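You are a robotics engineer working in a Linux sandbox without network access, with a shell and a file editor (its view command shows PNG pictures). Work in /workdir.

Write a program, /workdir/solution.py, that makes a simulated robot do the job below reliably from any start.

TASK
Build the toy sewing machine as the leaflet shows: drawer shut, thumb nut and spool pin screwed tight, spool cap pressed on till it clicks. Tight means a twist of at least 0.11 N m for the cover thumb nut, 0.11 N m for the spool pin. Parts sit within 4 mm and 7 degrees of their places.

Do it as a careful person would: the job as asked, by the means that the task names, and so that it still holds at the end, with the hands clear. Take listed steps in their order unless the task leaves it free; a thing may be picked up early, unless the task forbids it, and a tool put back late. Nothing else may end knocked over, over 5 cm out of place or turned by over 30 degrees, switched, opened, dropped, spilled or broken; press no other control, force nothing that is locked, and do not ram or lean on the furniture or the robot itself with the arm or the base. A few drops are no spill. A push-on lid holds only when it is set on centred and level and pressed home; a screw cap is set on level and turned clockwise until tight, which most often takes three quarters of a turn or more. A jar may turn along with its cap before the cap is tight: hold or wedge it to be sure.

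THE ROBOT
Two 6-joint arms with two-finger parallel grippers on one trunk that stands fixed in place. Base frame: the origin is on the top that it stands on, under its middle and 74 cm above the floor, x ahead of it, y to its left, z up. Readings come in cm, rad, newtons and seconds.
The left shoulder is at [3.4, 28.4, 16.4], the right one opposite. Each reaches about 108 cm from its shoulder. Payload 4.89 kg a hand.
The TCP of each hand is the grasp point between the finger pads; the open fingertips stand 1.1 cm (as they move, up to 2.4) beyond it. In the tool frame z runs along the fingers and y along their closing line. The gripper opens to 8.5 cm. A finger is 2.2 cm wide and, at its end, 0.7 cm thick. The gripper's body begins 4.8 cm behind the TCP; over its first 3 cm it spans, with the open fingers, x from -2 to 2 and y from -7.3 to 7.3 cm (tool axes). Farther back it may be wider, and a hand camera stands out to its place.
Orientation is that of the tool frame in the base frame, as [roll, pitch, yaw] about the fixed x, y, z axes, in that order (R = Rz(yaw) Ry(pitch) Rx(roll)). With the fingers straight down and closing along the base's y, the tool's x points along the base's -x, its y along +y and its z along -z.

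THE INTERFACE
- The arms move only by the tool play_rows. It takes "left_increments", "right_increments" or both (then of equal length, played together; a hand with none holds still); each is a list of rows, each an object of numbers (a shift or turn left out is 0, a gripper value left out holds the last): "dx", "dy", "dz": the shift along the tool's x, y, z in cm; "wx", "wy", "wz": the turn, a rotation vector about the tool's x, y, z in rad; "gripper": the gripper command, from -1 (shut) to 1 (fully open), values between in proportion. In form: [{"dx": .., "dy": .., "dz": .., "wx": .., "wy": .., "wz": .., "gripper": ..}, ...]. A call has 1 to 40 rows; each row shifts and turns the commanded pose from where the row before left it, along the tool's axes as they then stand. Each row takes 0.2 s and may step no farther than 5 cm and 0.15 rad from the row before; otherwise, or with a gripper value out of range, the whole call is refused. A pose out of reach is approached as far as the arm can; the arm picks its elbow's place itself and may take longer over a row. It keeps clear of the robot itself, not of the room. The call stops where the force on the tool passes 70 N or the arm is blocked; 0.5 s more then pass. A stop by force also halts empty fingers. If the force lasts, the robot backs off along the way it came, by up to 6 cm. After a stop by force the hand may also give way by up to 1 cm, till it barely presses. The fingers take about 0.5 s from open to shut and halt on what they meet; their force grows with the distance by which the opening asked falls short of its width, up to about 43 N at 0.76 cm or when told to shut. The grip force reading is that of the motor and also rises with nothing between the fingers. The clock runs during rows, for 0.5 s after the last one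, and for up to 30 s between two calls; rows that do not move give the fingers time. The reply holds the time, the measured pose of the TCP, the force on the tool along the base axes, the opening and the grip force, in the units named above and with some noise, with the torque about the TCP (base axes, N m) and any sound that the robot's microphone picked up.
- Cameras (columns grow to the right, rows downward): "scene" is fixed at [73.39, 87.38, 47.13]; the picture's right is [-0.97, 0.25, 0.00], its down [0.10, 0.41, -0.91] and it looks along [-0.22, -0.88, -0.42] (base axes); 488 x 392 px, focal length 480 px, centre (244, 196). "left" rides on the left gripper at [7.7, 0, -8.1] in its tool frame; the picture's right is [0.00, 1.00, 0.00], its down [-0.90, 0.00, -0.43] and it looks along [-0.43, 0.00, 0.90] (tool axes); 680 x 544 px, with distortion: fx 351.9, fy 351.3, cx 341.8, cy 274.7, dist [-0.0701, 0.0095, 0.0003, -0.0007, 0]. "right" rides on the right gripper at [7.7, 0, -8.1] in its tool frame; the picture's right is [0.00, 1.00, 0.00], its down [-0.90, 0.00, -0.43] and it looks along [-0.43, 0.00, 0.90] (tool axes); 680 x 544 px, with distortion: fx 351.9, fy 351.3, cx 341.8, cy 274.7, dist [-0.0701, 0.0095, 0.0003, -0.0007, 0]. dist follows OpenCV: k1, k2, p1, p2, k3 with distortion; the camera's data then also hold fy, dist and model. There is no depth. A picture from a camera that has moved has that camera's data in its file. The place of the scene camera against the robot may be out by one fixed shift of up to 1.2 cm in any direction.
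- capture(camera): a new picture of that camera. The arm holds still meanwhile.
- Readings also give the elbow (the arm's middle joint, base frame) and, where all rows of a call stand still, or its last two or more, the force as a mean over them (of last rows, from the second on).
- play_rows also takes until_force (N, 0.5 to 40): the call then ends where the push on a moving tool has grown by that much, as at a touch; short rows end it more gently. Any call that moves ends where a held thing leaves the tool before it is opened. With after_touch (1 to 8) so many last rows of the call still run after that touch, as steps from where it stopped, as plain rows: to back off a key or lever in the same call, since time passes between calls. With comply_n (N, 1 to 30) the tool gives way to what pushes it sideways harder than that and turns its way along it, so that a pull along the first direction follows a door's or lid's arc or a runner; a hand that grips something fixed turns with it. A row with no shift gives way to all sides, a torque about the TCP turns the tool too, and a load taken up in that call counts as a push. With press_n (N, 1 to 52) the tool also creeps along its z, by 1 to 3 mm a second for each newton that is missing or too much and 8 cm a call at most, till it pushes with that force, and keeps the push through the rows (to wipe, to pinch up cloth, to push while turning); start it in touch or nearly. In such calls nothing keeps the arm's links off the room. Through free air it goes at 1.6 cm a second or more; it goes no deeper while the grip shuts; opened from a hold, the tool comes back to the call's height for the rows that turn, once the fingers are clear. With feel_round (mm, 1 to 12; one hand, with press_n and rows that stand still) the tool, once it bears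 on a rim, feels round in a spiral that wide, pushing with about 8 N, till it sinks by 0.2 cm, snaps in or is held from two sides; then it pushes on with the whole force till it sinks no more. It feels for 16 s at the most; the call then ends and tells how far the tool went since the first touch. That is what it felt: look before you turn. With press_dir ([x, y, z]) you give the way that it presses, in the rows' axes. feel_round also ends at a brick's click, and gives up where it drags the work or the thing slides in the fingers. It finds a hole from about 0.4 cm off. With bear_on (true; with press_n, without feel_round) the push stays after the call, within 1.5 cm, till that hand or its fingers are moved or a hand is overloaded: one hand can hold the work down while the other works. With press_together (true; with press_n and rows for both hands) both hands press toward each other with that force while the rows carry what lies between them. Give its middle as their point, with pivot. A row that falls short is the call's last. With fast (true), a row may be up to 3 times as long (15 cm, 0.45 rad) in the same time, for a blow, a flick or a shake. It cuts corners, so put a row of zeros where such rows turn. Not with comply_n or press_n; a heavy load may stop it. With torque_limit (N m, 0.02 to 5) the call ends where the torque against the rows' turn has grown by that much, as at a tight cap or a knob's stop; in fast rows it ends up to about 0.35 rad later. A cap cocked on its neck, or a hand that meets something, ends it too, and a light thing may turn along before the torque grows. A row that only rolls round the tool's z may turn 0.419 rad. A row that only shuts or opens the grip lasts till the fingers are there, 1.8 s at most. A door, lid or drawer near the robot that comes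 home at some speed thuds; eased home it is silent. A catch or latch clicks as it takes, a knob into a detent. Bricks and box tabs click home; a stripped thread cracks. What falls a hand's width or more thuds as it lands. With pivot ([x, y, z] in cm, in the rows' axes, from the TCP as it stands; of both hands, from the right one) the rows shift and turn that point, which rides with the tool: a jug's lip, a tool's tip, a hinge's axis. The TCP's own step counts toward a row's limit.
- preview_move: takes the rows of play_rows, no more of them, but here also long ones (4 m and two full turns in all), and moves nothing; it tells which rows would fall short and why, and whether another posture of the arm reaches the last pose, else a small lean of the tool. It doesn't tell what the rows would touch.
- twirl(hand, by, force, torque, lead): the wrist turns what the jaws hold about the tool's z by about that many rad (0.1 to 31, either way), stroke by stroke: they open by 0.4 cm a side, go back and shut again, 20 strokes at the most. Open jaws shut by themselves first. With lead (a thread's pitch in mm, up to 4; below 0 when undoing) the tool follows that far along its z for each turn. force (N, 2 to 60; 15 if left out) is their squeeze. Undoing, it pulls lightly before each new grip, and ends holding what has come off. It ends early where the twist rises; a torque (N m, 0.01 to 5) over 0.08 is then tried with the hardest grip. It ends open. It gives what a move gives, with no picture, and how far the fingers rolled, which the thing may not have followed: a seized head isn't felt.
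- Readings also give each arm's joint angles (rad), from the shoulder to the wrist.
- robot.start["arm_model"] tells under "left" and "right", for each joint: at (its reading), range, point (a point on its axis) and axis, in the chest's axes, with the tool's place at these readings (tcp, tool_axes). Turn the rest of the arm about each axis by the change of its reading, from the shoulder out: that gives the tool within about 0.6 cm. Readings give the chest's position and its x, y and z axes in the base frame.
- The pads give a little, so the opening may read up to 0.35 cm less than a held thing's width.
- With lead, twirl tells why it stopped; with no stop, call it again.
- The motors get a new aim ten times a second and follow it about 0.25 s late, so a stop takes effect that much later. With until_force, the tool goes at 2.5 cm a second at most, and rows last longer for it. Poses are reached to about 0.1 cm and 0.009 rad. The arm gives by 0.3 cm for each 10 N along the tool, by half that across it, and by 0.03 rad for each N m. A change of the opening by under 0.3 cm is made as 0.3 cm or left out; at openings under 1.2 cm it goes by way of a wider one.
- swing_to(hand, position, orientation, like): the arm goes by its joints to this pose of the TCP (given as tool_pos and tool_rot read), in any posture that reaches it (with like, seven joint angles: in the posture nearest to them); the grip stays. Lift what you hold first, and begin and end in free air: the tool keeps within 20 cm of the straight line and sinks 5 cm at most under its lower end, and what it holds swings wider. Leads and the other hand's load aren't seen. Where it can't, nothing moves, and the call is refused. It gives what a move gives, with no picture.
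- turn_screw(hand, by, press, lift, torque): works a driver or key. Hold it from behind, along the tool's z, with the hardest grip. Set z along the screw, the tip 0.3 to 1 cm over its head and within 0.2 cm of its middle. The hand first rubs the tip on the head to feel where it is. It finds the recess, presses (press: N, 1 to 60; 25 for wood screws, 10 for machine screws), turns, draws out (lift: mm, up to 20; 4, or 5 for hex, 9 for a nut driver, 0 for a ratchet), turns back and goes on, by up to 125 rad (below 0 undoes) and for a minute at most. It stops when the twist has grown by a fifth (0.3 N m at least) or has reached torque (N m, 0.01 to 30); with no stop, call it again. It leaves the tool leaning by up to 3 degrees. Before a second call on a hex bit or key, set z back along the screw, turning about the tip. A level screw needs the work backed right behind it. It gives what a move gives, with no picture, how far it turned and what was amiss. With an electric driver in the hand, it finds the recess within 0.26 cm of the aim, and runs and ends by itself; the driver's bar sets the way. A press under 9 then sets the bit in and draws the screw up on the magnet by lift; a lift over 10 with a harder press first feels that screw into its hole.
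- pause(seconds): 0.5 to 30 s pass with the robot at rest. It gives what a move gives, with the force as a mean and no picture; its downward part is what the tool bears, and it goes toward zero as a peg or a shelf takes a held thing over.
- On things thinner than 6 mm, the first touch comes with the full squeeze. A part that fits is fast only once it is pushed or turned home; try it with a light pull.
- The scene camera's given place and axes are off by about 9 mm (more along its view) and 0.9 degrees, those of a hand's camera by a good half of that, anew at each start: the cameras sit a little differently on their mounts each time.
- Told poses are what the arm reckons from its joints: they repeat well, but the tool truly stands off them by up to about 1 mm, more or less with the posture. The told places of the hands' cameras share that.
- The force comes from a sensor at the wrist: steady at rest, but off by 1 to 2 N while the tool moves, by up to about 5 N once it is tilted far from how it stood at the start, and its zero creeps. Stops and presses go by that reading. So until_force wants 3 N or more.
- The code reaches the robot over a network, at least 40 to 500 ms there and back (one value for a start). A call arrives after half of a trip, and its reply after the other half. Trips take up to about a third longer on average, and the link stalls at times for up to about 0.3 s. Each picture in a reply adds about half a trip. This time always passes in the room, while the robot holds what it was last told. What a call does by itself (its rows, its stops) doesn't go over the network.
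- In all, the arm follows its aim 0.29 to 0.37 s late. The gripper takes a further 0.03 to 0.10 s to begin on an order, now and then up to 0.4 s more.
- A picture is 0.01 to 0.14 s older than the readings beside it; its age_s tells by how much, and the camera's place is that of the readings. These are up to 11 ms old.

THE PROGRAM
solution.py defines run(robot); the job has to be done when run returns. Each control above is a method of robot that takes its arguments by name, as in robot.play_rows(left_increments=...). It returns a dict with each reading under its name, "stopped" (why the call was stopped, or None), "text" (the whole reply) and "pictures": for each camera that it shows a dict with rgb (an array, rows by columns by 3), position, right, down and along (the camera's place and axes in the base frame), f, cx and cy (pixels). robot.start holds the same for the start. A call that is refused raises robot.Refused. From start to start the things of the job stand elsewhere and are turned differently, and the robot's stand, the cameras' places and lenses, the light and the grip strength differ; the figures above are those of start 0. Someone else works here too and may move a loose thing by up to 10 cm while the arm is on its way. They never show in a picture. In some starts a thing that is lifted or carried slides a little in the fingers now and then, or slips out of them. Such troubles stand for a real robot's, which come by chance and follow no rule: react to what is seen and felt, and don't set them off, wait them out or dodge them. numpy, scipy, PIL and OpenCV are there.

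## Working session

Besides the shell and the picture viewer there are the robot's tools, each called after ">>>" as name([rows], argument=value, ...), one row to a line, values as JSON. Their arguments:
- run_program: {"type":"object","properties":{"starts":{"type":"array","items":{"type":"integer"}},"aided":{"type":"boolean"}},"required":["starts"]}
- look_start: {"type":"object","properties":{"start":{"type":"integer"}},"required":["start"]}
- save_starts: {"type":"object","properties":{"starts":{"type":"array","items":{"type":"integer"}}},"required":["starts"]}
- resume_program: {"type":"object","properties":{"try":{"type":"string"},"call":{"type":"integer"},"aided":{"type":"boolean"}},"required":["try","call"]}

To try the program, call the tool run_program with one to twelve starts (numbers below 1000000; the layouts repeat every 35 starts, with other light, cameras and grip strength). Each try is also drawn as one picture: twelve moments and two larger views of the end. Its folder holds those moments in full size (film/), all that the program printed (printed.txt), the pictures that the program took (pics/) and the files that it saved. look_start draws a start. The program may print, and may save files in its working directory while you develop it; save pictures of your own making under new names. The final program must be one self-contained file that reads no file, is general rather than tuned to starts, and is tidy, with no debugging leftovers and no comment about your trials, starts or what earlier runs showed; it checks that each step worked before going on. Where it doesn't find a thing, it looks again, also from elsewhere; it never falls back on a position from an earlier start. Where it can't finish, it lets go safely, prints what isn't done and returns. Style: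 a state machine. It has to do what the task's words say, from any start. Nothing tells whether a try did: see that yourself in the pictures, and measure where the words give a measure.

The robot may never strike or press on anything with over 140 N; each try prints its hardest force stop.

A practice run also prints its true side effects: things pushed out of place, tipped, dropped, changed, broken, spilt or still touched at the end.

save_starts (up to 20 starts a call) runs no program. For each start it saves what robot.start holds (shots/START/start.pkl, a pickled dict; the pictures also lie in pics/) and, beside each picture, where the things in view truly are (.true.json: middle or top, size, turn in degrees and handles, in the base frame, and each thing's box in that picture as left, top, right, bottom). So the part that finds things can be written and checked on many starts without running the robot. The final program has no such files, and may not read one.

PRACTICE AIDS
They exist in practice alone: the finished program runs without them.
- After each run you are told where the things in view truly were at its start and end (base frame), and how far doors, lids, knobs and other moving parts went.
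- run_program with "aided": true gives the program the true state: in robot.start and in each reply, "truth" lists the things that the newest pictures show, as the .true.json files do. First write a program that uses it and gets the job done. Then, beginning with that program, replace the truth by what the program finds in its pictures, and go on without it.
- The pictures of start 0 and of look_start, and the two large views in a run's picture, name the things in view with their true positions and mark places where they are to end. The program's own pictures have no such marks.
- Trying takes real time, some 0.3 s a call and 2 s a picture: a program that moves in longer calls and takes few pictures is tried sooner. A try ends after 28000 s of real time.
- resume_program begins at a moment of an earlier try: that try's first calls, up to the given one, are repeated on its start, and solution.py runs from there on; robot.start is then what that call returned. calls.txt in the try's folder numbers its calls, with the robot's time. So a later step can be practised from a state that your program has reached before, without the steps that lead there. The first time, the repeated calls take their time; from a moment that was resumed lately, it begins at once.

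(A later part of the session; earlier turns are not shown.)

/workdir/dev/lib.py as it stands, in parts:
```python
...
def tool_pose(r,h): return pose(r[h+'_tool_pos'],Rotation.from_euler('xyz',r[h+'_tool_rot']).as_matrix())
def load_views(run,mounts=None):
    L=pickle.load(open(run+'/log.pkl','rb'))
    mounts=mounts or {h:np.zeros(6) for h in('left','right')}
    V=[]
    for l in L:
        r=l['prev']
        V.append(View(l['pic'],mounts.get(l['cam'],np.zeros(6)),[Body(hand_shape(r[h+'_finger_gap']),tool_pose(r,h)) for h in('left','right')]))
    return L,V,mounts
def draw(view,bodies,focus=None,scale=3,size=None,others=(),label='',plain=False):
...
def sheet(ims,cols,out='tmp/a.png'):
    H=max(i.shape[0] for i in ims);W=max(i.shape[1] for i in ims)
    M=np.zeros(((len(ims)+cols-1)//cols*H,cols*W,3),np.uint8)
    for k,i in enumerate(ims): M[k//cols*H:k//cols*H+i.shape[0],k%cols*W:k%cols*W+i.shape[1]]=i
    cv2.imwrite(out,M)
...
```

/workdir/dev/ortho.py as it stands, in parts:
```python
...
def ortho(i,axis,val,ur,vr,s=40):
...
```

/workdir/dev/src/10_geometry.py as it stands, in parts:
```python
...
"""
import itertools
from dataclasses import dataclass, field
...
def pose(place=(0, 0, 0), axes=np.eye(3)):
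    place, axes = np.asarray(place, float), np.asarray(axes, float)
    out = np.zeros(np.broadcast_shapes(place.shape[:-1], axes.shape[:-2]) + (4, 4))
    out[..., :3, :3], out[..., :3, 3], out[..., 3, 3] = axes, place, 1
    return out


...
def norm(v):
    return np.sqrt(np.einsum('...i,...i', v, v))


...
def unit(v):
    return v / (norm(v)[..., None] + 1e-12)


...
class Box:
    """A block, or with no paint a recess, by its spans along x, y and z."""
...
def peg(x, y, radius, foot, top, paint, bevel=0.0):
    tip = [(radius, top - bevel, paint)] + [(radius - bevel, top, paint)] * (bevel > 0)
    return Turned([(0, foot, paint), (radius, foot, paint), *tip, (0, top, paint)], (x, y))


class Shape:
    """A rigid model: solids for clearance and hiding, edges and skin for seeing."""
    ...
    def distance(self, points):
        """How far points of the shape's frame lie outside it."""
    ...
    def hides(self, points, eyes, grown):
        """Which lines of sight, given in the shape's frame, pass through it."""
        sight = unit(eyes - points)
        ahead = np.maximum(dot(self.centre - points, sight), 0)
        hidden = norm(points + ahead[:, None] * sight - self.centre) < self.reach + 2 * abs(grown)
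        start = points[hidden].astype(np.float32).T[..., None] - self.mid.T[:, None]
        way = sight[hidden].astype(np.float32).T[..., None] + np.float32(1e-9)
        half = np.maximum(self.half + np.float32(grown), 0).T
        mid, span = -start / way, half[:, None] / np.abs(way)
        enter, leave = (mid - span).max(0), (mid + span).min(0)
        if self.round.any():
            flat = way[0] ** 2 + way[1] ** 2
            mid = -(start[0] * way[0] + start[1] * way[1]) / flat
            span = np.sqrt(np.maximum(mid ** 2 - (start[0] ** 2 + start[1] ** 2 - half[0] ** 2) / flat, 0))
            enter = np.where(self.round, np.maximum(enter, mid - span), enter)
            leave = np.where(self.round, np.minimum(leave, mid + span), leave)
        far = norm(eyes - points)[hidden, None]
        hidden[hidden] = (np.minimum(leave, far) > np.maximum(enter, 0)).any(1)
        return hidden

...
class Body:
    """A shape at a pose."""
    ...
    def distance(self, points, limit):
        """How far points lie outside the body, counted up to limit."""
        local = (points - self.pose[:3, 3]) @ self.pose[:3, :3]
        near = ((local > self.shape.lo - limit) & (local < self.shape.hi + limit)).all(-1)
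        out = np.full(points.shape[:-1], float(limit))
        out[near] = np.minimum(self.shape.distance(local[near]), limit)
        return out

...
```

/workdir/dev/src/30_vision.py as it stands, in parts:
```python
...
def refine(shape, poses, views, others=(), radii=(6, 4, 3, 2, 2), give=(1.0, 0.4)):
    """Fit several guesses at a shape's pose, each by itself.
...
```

View /workdir/tmp/a.png

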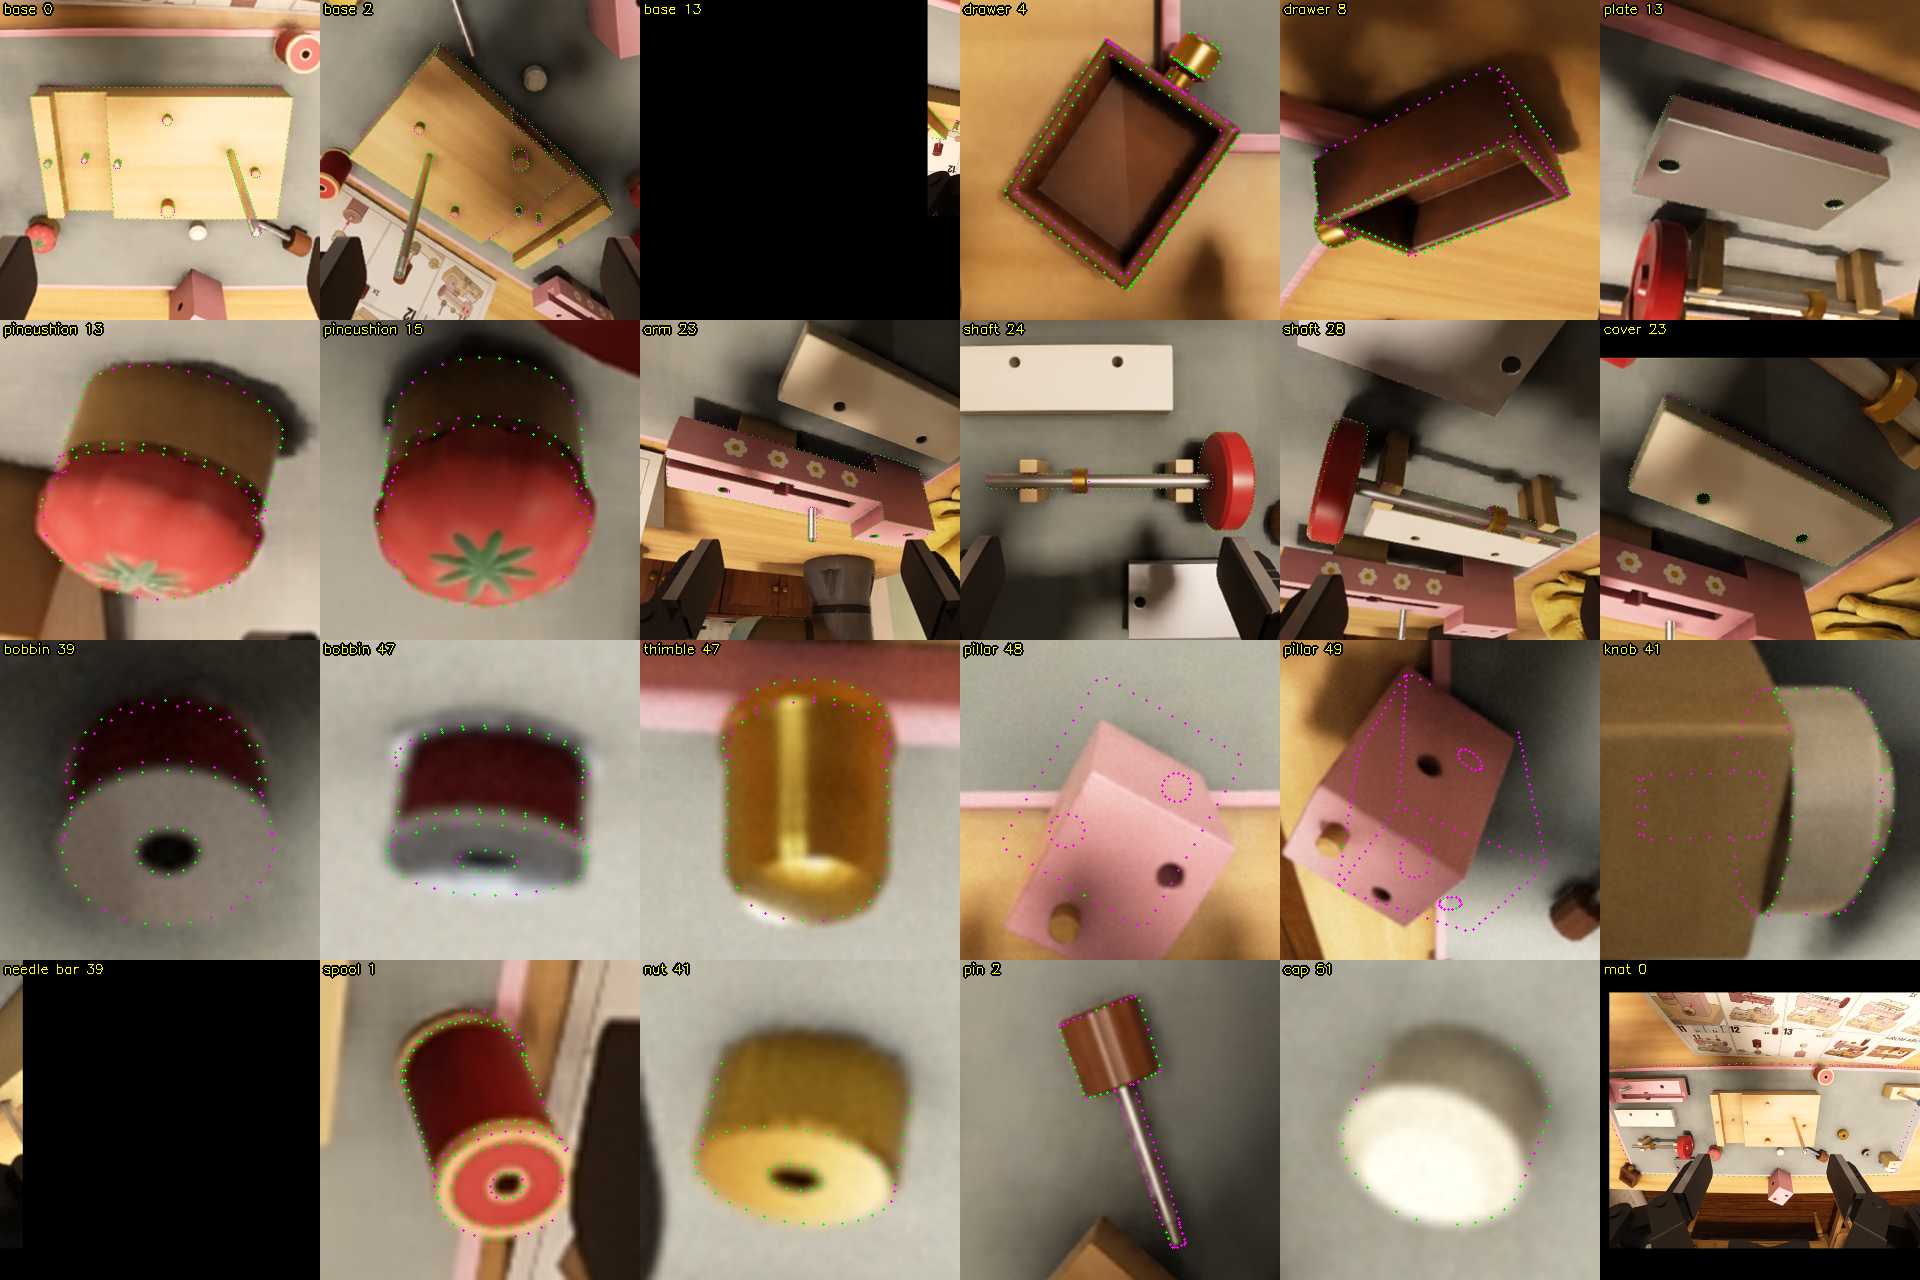

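```bash
cd /workdir && cat > dev/src/40_hand.py <<'E'
# ------------------------------------------------------------ hands and arms

HANDS = ('left', 'right')
OPEN = 8.5
CAMERA_PLACE, CAMERA_LEAN = np.array([7.7, 0, -8.1]), 0.445
DOWN = np.diag([-1.0, 1, -1])


def finger_tip(gap):
    """How far the fingertips stand beyond the TCP at an opening."""
    return np.sqrt(5.75 ** 2 - (gap / 2 - 0.57) ** 2) - 3.3


def pad_boxes(gap):
    tip = finger_tip(gap)
    return [Box((-1.1, 1.1), (s * gap / 2, s * (gap / 2 + 0.75)), (tip - 3.75, tip), 'dark') for s in (-1, 1)]


def hand_shape(gap):
    return _hand_shape(round(float(gap) * 20) / 20)


@functools.lru_cache(None)
def _hand_shape(gap):
    tip, face = finger_tip(gap), gap / 2
    links = [(0.75, face + 0.7, face + 1.35, tip - 3.8, tip - 0.6), (0.75, face, face + 2.0, tip - 4.3, tip - 3.6),
             (1.4, face + 0.2, face + 3.1, tip - 6.5, tip - 4.3), (1.4, 2.5, 5.8 + 0.33 * face, -9.6, tip - 6.5)]
    for t in (0, 0.25, 0.5, 0.75):
        y, z = (1 - t) * np.array([face + 0.75, tip - 4.45]) + t * np.array([1.32, -7.75])
        links.append((1.95, y - 0.6, y + 0.6, z - 0.9, z + 0.6))
    boxes = [Box((-x, x), (s * y0, s * y1), (z0, z1), 'dark') for x, y0, y1, z0, z1 in links for s in (-1, 1)]
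    return Shape(*pad_boxes(gap), *boxes,
                 Box((-2, 2), (-3.8, 3.8), (-8.2, -6.2), 'dark'), peg(0, 0, 3.85, -16, -7.9, 'dark'),
                 Box((-5.9, -3), (-1.9, 1.9), (-12.2, -7.8), 'dark'),
                 Box((3, 7), (-0.8, 0.8), (-12.6, -9.4), 'dark'),
                 Box((6.4, 10.2), (-1.6, 1.6), (-11.3, -7.5), 'dark'), step=0.55)


E
sed -i 's/^import itertools/import functools\nimport itertools/' dev/src/10_geometry.py
python3 - <<'E'
import re
f='/workdir/dev/src/10_geometry.py';s=open(f).read()
s=s.replace("far = norm(eyes - points)[hidden, None]","far = norm(eyes - points)[hidden, None] - 2.5")
open(f,'w').write(s)
E
python3 - <<'E'
import sys;sys.path.insert(0,'dev')
from lib import *
L,V,m=load_views('runs/007_start1')
ims=[]
for i in (0,2,6,10,14,15):
    b=V[i].screens[0];V[i].screens=V[i].screens[1:]
    V[i].rgb=(255*(V[i].rgb/255)**0.5).astype(np.uint8)
    if i==0: 
        for j in (0,2,6,10,14,15): pass
    b=Body(b.shape,refine(b.shape,b.pose[None],[V[i]],give=(0.1,0.0001))[0][0])
    ims.append(draw(V[i],[b],b,size=640,label=str(i)))
sheet(ims,3)
import ortho as o
o.sheet([[o.ortho(34,'z',1,(-36,46),(15,72),22)],[o.ortho(19,'z',0,(-45,0),(12,42),22),o.ortho(38,'z',1,(25,44),(48,68),33)]],'tmp/b.png')
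from ortho import *
L,V,m=load_views('runs/004_start0')
def tri2(*obs):
    A=np.zeros((3,3));b=np.zeros(3)
    for i,u,v in obs:
        w=V[i];u,v=679-u,543-v
        n=cv2.undistortPoints(np.array([[[u,v]]],float),np.array([[w.focal[0],0,w.middle[0]],[0,w.focal[1],w.middle[1]],[0,0,1]]),w.lens)[0,0];r=unit(w.pose[:3,:3]@np.r_[n,1])
        M=np.eye(3)-np.outer(r,r);A+=M;b+=M@w.pose[:3,3]
    return np.linalg.solve(A,b)
print(tri2((0,560,181),(5,405/.9,171/.9)),tri2((0,481,457),(6,350/.9,431/.9),(4,573/.9,480/.9)),tri2((0,149,373),(2,159/.9,374/.9),(3,43/.9,600)) ,tri2((0,149,373),(2,159/.9,374/.9)),tri2((1,167/.9,139/.9),(3,-2/.9,122/.9)))
E
```

```text
[10.82  25.438 27.405] [26.04  25.261  1.478] [30.086 -7.822 13.258] [ 25.923 -16.751   1.803] [ 11.12  -16.445  27.838]
```

View /workdir/tmp/a.png

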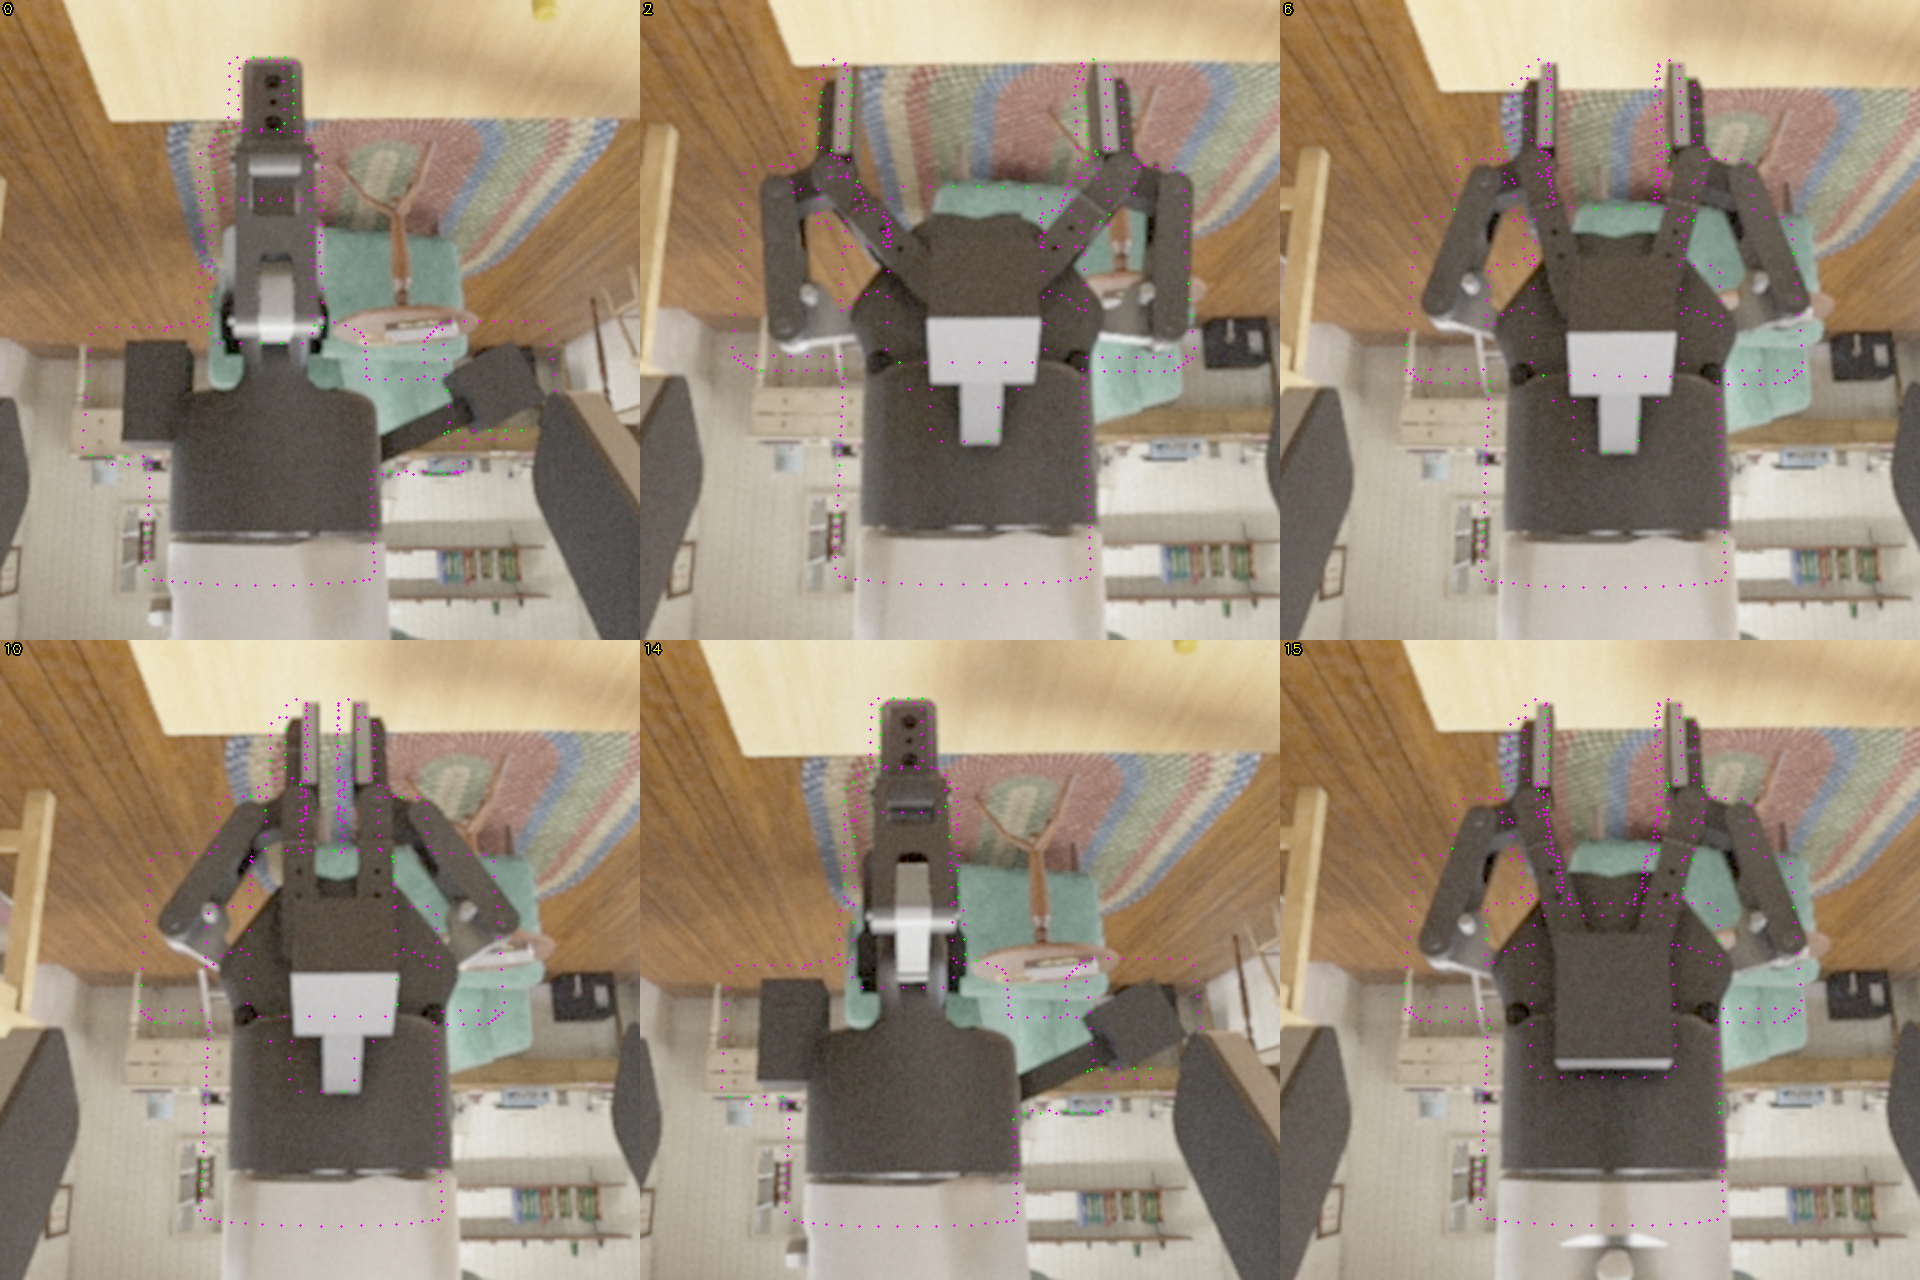

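View /workdir/tmp/b.png

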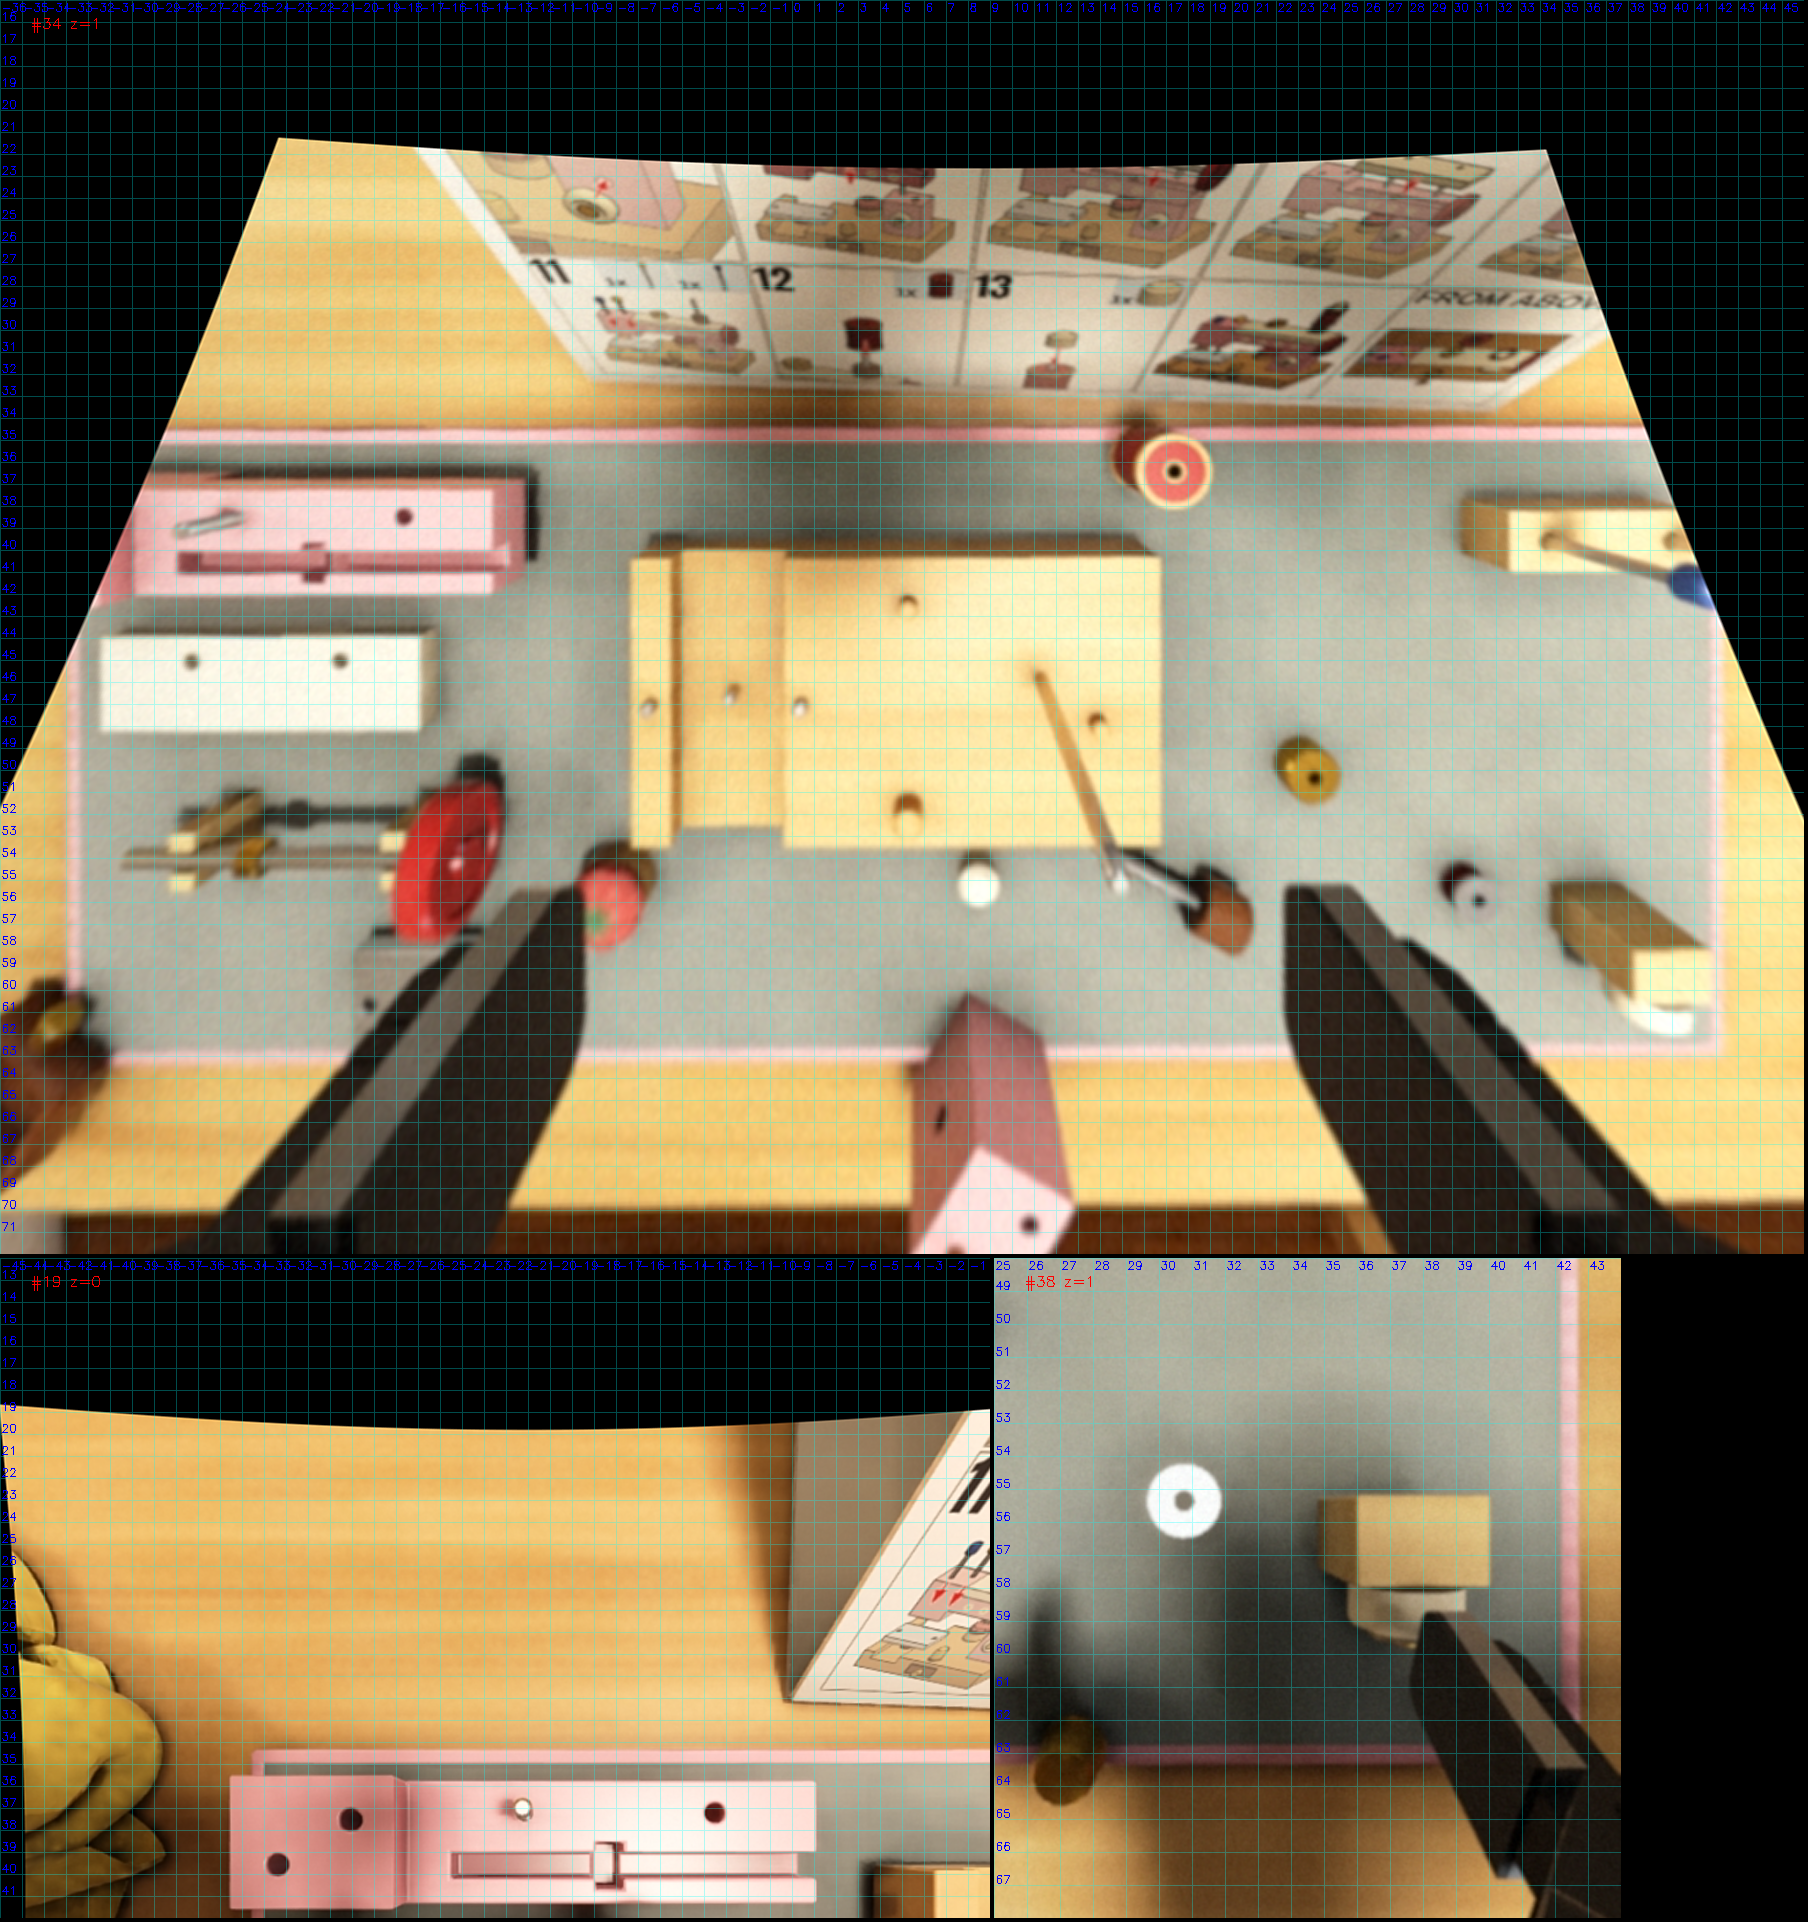

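```bash
cd /workdir && cat >> dev/src/40_hand.py <<'E'
def aimed(eye, target, heading, above=0.0):
    """Tool poses whose camera, at eye, has target that far above the picture's middle.

    The fingers lie on the side that heading points to.
    """
    along = unit(np.asarray(target, float) - eye)
    right = unit(np.cross(heading, along))
    axes = np.stack([np.cross(right, along), right, along], -1) @ rot(EY * (CAMERA_LEAN - above))
    return pose(eye, axes) @ pose(-CAMERA_PLACE)


class Arm:
    """Joint angles and the room that an arm takes, for its elbow-up posture."""

    RADII = np.repeat([5.7, 6.3, 4.6, 4.4, 4.2, 4.2], [10, 3, 10, 4, 4, 5])

    def __init__(self, model, chest):
        self.side = np.sign(model['point'][0][1])
        self.mirror = np.array([1, self.side, 1])
        points = (np.array(model['point']) + chest) * self.mirror
        across = np.array([np.sin(model['at'][0]), np.cos(model['at'][0]), 0])
        self.foot = points[0]
        self.offsets = (points[[1, 3, 5]] - self.foot) @ across
        self.upper = norm(np.cross(points[3] - points[1], across))
        self.fore = norm(points[4] - points[3])
        reach = (np.array(model['tcp']) + chest) * self.mirror - points[5]
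        self.hand = abs(reach @ (model['axis'][6] * self.mirror))
        self.wrist = np.sqrt(reach @ reach - self.hand ** 2)
        self.limits = np.array(model['range'])[[0, 1, 3, 4, 5, 6]] + [0.06, -0.06]
        self.limits[2] = 0.35, 2.6
        self.limits[3] = -0.2, 3.1
        self.limits[4] = 0.3, np.pi - 0.3

    def posture(self, tools):
        """For tool poses: joint angles, centres of the arm's balls, and which can be reached."""
        x, z = tools[:, :3, 0] * self.mirror, tools[:, :3, 2] * self.mirror
        flange = tools[:, :3, 3] * self.mirror - self.hand * z - self.foot
        away = np.hypot(flange[:, 0], flange[:, 1])
        pan = np.arcsin(np.clip(self.offsets[2] / away, -1, 1)) - np.arctan2(flange[:, 1], flange[:, 0])
        out, across = np.c_[np.cos(pan), -np.sin(pan), 0 * pan], np.c_[np.sin(pan), np.cos(pan), 0 * pan]
        link = unit(np.cross(z, across))
        wrist = flange - self.wrist * link
        far, high = dot(wrist, out), wrist[:, 2]
        cosine = (far ** 2 + high ** 2 - self.upper ** 2 - self.fore ** 2) / (2 * self.upper * self.fore)
        bend = np.arccos(np.clip(cosine, -1, 1))
        lean = np.arctan2(far, high) - np.arctan2(self.fore * np.sin(bend), self.upper + self.fore * np.cos(bend))
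        joints = np.c_[pan, lean, bend, lean + bend + np.arctan2(link[:, 2], dot(link, out)),
                       np.arccos(np.clip(-dot(z, across), -1, 1)),
                       np.arctan2(dot(np.cross(link, x), z), -dot(link, x))]
        elbow = self.upper * (out * np.sin(lean)[:, None] + EZ * np.cos(lean)[:, None])
        inner, outer, last = (across * offset for offset in self.offsets)
        links = [(inner, inner + elbow, 10), (1.1 * inner + elbow, outer + elbow, 3),
                 (outer + elbow, wrist - last + outer, 10), (wrist - 1.1 * last, wrist, 4),
                 (wrist - 2 * link, flange, 4), (flange - 2 * z, flange + 10 * z, 5)]
        balls = np.concatenate([np.linspace(a, b, n, axis=1) for a, b, n in links], 1)
        fits = ((joints > self.limits[:, 0]) & (joints < self.limits[:, 1])).all(1) & (away > 16)
        gaps = norm(balls[:, :8, None] - balls[:, None, 26:]) - self.RADII[:8, None] - self.RADII[26:]
        return joints, (balls + self.foot) * self.mirror, fits & (gaps.min((1, 2)) > 1.0)


E
python3 - <<'E'
import sys;sys.path.insert(0,'dev')
from lib import *
st=pickle.load(open('shots/9/start.pkl','rb'))
A={h:Arm(st['arm_model'][h],np.array(st['chest position'])) for h in HANDS}
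print(vars(A['right']))
L=pickle.load(open('runs/005_start9/log.pkl','rb'))
for i,l in enumerate(L):
    h=l['cam'];r=l['prev'];T=tool_pose(r,h);q,b,ok=A[h].posture(T[None])
    qq=np.array(r[h+'_joint angles'])[[0,1,3,4,5,6]]
    R=Arm.RADII
    gaps = norm(b[:, :8, None] - b[:, None, 26:]) - R[:8, None] - R[26:]
    hs=Body(hand_shape(8.5),T).distance(b[0,:23],20)-R[:23]
    if abs(q[0]-qq).max()>0.02 or not ok[0] or i in(18,42,52,57,60,61,62,65,66,67,70,75,87,94,8,13,47): print(i,h,qq,abs(q[0]-qq).max().round(3),ok,gaps.min().round(1),hs.min().round(1),T[:3,3], b[0,[9,22,26]].round(0).tolist())
E
```

```text
{'side': np.float64(-1.0), 'mirror': array([ 1., -1.,  1.]), 'foot': array([ 6.01, 42.01, 16.41]), 'offsets': array([-13.804,  -0.699, -13.394]), 'upper': np.float64(42.50239117239054), 'fore': np.float64(39.20000127551019), 'hand': np.float64(24.210158000000003), 'wrist': np.float64(9.995036248810496), 'limits': array([[-2.907,  2.907],
       [-1.598,  1.895],
       [ 0.35 ,  2.6  ],
       [-0.2  ,  3.1  ],
       [ 0.3  ,  2.842],
       [-2.994,  2.994]])}
2 right [0.672 0.656 0.986 1.445 1.578 3.061] 0.001 [False] 33.3 10.1 [52.58 11.98 21.53] [[18.0, -15.0, 50.0], [56.0, -1.0, 47.0], [49.0, 9.0, 47.0]]
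6 right [-0.124  0.346  2.335  3.281  1.506 -0.105] 0.002 [False] 17.2 10.6 [ 61.13 -33.79   6.96] [[22.0, -30.0, 56.0], [38.0, -45.0, 21.0], [39.0, -33.0, 21.0]]
8 right [0.021 0.709 1.293 1.44  1.803 2.791] 0.001 [ True] 31.0 8.5 [ 65.   -32.96   6.99] [[33.0, -28.0, 49.0], [69.0, -40.0, 32.0], [69.0, -27.0, 32.0]]
11 right [0.365 0.25  2.307 3.121 1.772 0.304] 0.001 [False] 17.8 8.8 [ 52.69 -14.97  10.18] [[11.0, -25.0, 58.0], [36.0, -30.0, 25.0], [31.0, -18.0, 25.0]]
13 right [0.284 0.777 1.145 1.326 1.658 3.012] 0.001 [False] 32.3 9.6 [ 61.73 -13.95   7.62] [[31.0, -20.0, 47.0], [70.0, -23.0, 33.0], [66.0, -10.0, 33.0]]
18 right [0.4   0.665 0.981 1.093 1.6   3.063] 0.001 [False] 33.7 10.0 [57.34 -6.5  21.06] [[25.0, -19.0, 50.0], [66.0, -16.0, 47.0], [61.0, -4.0, 47.0]]
21 right [ 0.447 -0.248  2.745  3.053  1.819  0.372] 0.003 [False] 3.4 8.4 [ 33.37 -20.62  11.58] [[-9.0, -34.0, 58.0], [18.0, -36.0, 26.0], [12.0, -24.0, 26.0]]
23 right [0.302 0.326 1.765 1.494 1.651 3.028] 0.001 [False] 26.7 9.6 [ 43.05 -18.47  11.62] [[15.0, -25.0, 57.0], [51.0, -27.0, 37.0], [48.0, -15.0, 37.0]]
26 right [0.293 0.044 2.52  3.147 1.731 0.244] 0.002 [False] 11.3 9.1 [ 46.07 -19.9   11.56] [[4.0, -28.0, 59.0], [28.0, -35.0, 26.0], [24.0, -22.0, 26.0]]
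31 right [ 0.3   -0.258  2.765  3.084  1.738  0.244] 0.003 [False] 2.7 9.0 [ 35.55 -23.07  11.46] [[-9.0, -32.0, 57.0], [18.0, -38.0, 26.0], [14.0, -26.0, 26.0]]
40 left [-0.12  -0.595  2.756  2.763  1.503 -0.101] 0.003 [False] 2.9 10.3 [38.22 30.76 15.52] [[-16.0, 25.0, 52.0], [15.0, 42.0, 30.0], [16.0, 30.0, 30.0]]
42 left [-0.051  0.473  1.288  1.218  1.555 -3.058] 0.001 [False] 31.2 10.3 [60.59 31.   20.94] [[26.0, 29.0, 54.0], [64.0, 44.0, 47.0], [64.0, 32.0, 47.0]]
45 left [0.026 0.398 2.26  3.262 1.587 0.023] 0.001 [False] 19.3 10.1 [62.28 27.46  6.62] [[22.0, 28.0, 56.0], [41.0, 40.0, 21.0], [40.0, 28.0, 21.0]]
47 left [ 0.009  0.703  1.3    1.422  1.545 -3.061] 0.002 [False] 30.9 10.4 [64.   27.49  6.67] [[33.0, 28.0, 49.0], [69.0, 41.0, 32.0], [69.0, 28.0, 32.0]]
52 left [ 0.241  0.869  0.616  0.981  1.41  -2.824] 0.002 [ True] 35.8 11.3 [68.57  8.77 21.52] [[34.0, 21.0, 44.0], [75.0, 24.0, 47.0], [72.0, 12.0, 47.0]]
55 left [-0.291 -0.183  2.635  3.033  1.407 -0.243] 0.002 [False] 7.3 11.3 [47.98 36.46 13.47] [[3.0, 27.0, 58.0], [23.0, 46.0, 28.0], [26.0, 34.0, 28.0]]
57 left [-0.143  0.365  1.44   1.328  1.585 -3.06 ] 0.001 [False] 29.8 10.1 [58.45 36.41 20.97] [[23.0, 31.0, 56.0], [59.0, 49.0, 47.0], [61.0, 36.0, 47.0]]
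60 left [-0.389 -1.241  2.618  1.855  1.403 -0.298] 0.006 [False] 8.3 2.8 [29.35 32.73 21.1 ] [[-26.0, 14.0, 30.0], [5.0, 41.0, 38.0], [9.0, 29.0, 38.0]]
61 left [-0.529 -0.408  2.382  1.848  1.236 -2.142] 0.001 [ True] 15.4 12.5 [39.47 36.78 16.11] [[-2.0, 22.0, 55.0], [23.0, 51.0, 40.0], [29.0, 40.0, 40.0]]
62 left [-0.096  0.155  1.71   1.356  1.581 -3.061] 0.001 [False] 27.3 10.1 [48.11 32.83 20.99] [[14.0, 29.0, 58.0], [50.0, 46.0, 47.0], [51.0, 33.0, 47.0]]
65 left [-0.649 -1.183  2.58   1.784  1.342 -0.433] 0.003 [False] 9.6 3.5 [31.29 37.47 21.2 ] [[-17.0, 7.0, 32.0], [6.0, 41.0, 39.0], [14.0, 31.0, 39.0]]
66 left [-0.648 -0.367  2.347  1.792  1.271 -2.265] 0.002 [ True] 16.4 12.3 [39.3  41.42 15.85] [[2.0, 22.0, 56.0], [23.0, 54.0, 40.0], [31.0, 44.0, 40.0]]
67 left [-0.225  0.045  1.827  1.45   1.602 -3.063] 0.002 [False] 26.2 10.0 [46.4  38.28 20.99] [[11.0, 29.0, 59.0], [45.0, 50.0, 47.0], [47.0, 38.0, 47.0]]
70 left [ 0.599 -0.26   2.585  2.833  1.89   0.517] 0.002 [ True] 8.8 7.9 [33.73 16.04 15.35] [[-11.0, 37.0, 57.0], [20.0, 31.0, 31.0], [13.0, 21.0, 31.0]]
75 left [ 0.286 -0.524  2.641  2.712  1.731  0.234] 0.002 [False] 7.0 9.1 [35.85 23.28 18.65] [[-18.0, 35.0, 53.0], [18.0, 38.0, 33.0], [14.0, 26.0, 33.0]]
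77 left [ 0.075  0.487  1.655  1.543  1.506 -3.044] 0.001 [False] 27.7 10.7 [52.21 23.51  7.15] [[25.0, 27.0, 54.0], [59.0, 37.0, 33.0], [58.0, 25.0, 33.0]]
87 left [ 0.246  0.773  0.792  1.042  1.41  -2.845] 0.0 [ True] 34.9 11.3 [65.41  9.24 21.36] [[31.0, 21.0, 47.0], [73.0, 25.0, 47.0], [70.0, 12.0, 47.0]]
94 left [ 0.278  0.81   0.728  0.976  1.401 -2.873] 0.001 [ True] 35.3 11.4 [64.43  7.19 21.55] [[32.0, 20.0, 46.0], [73.0, 22.0, 47.0], [70.0, 10.0, 47.0]]
```

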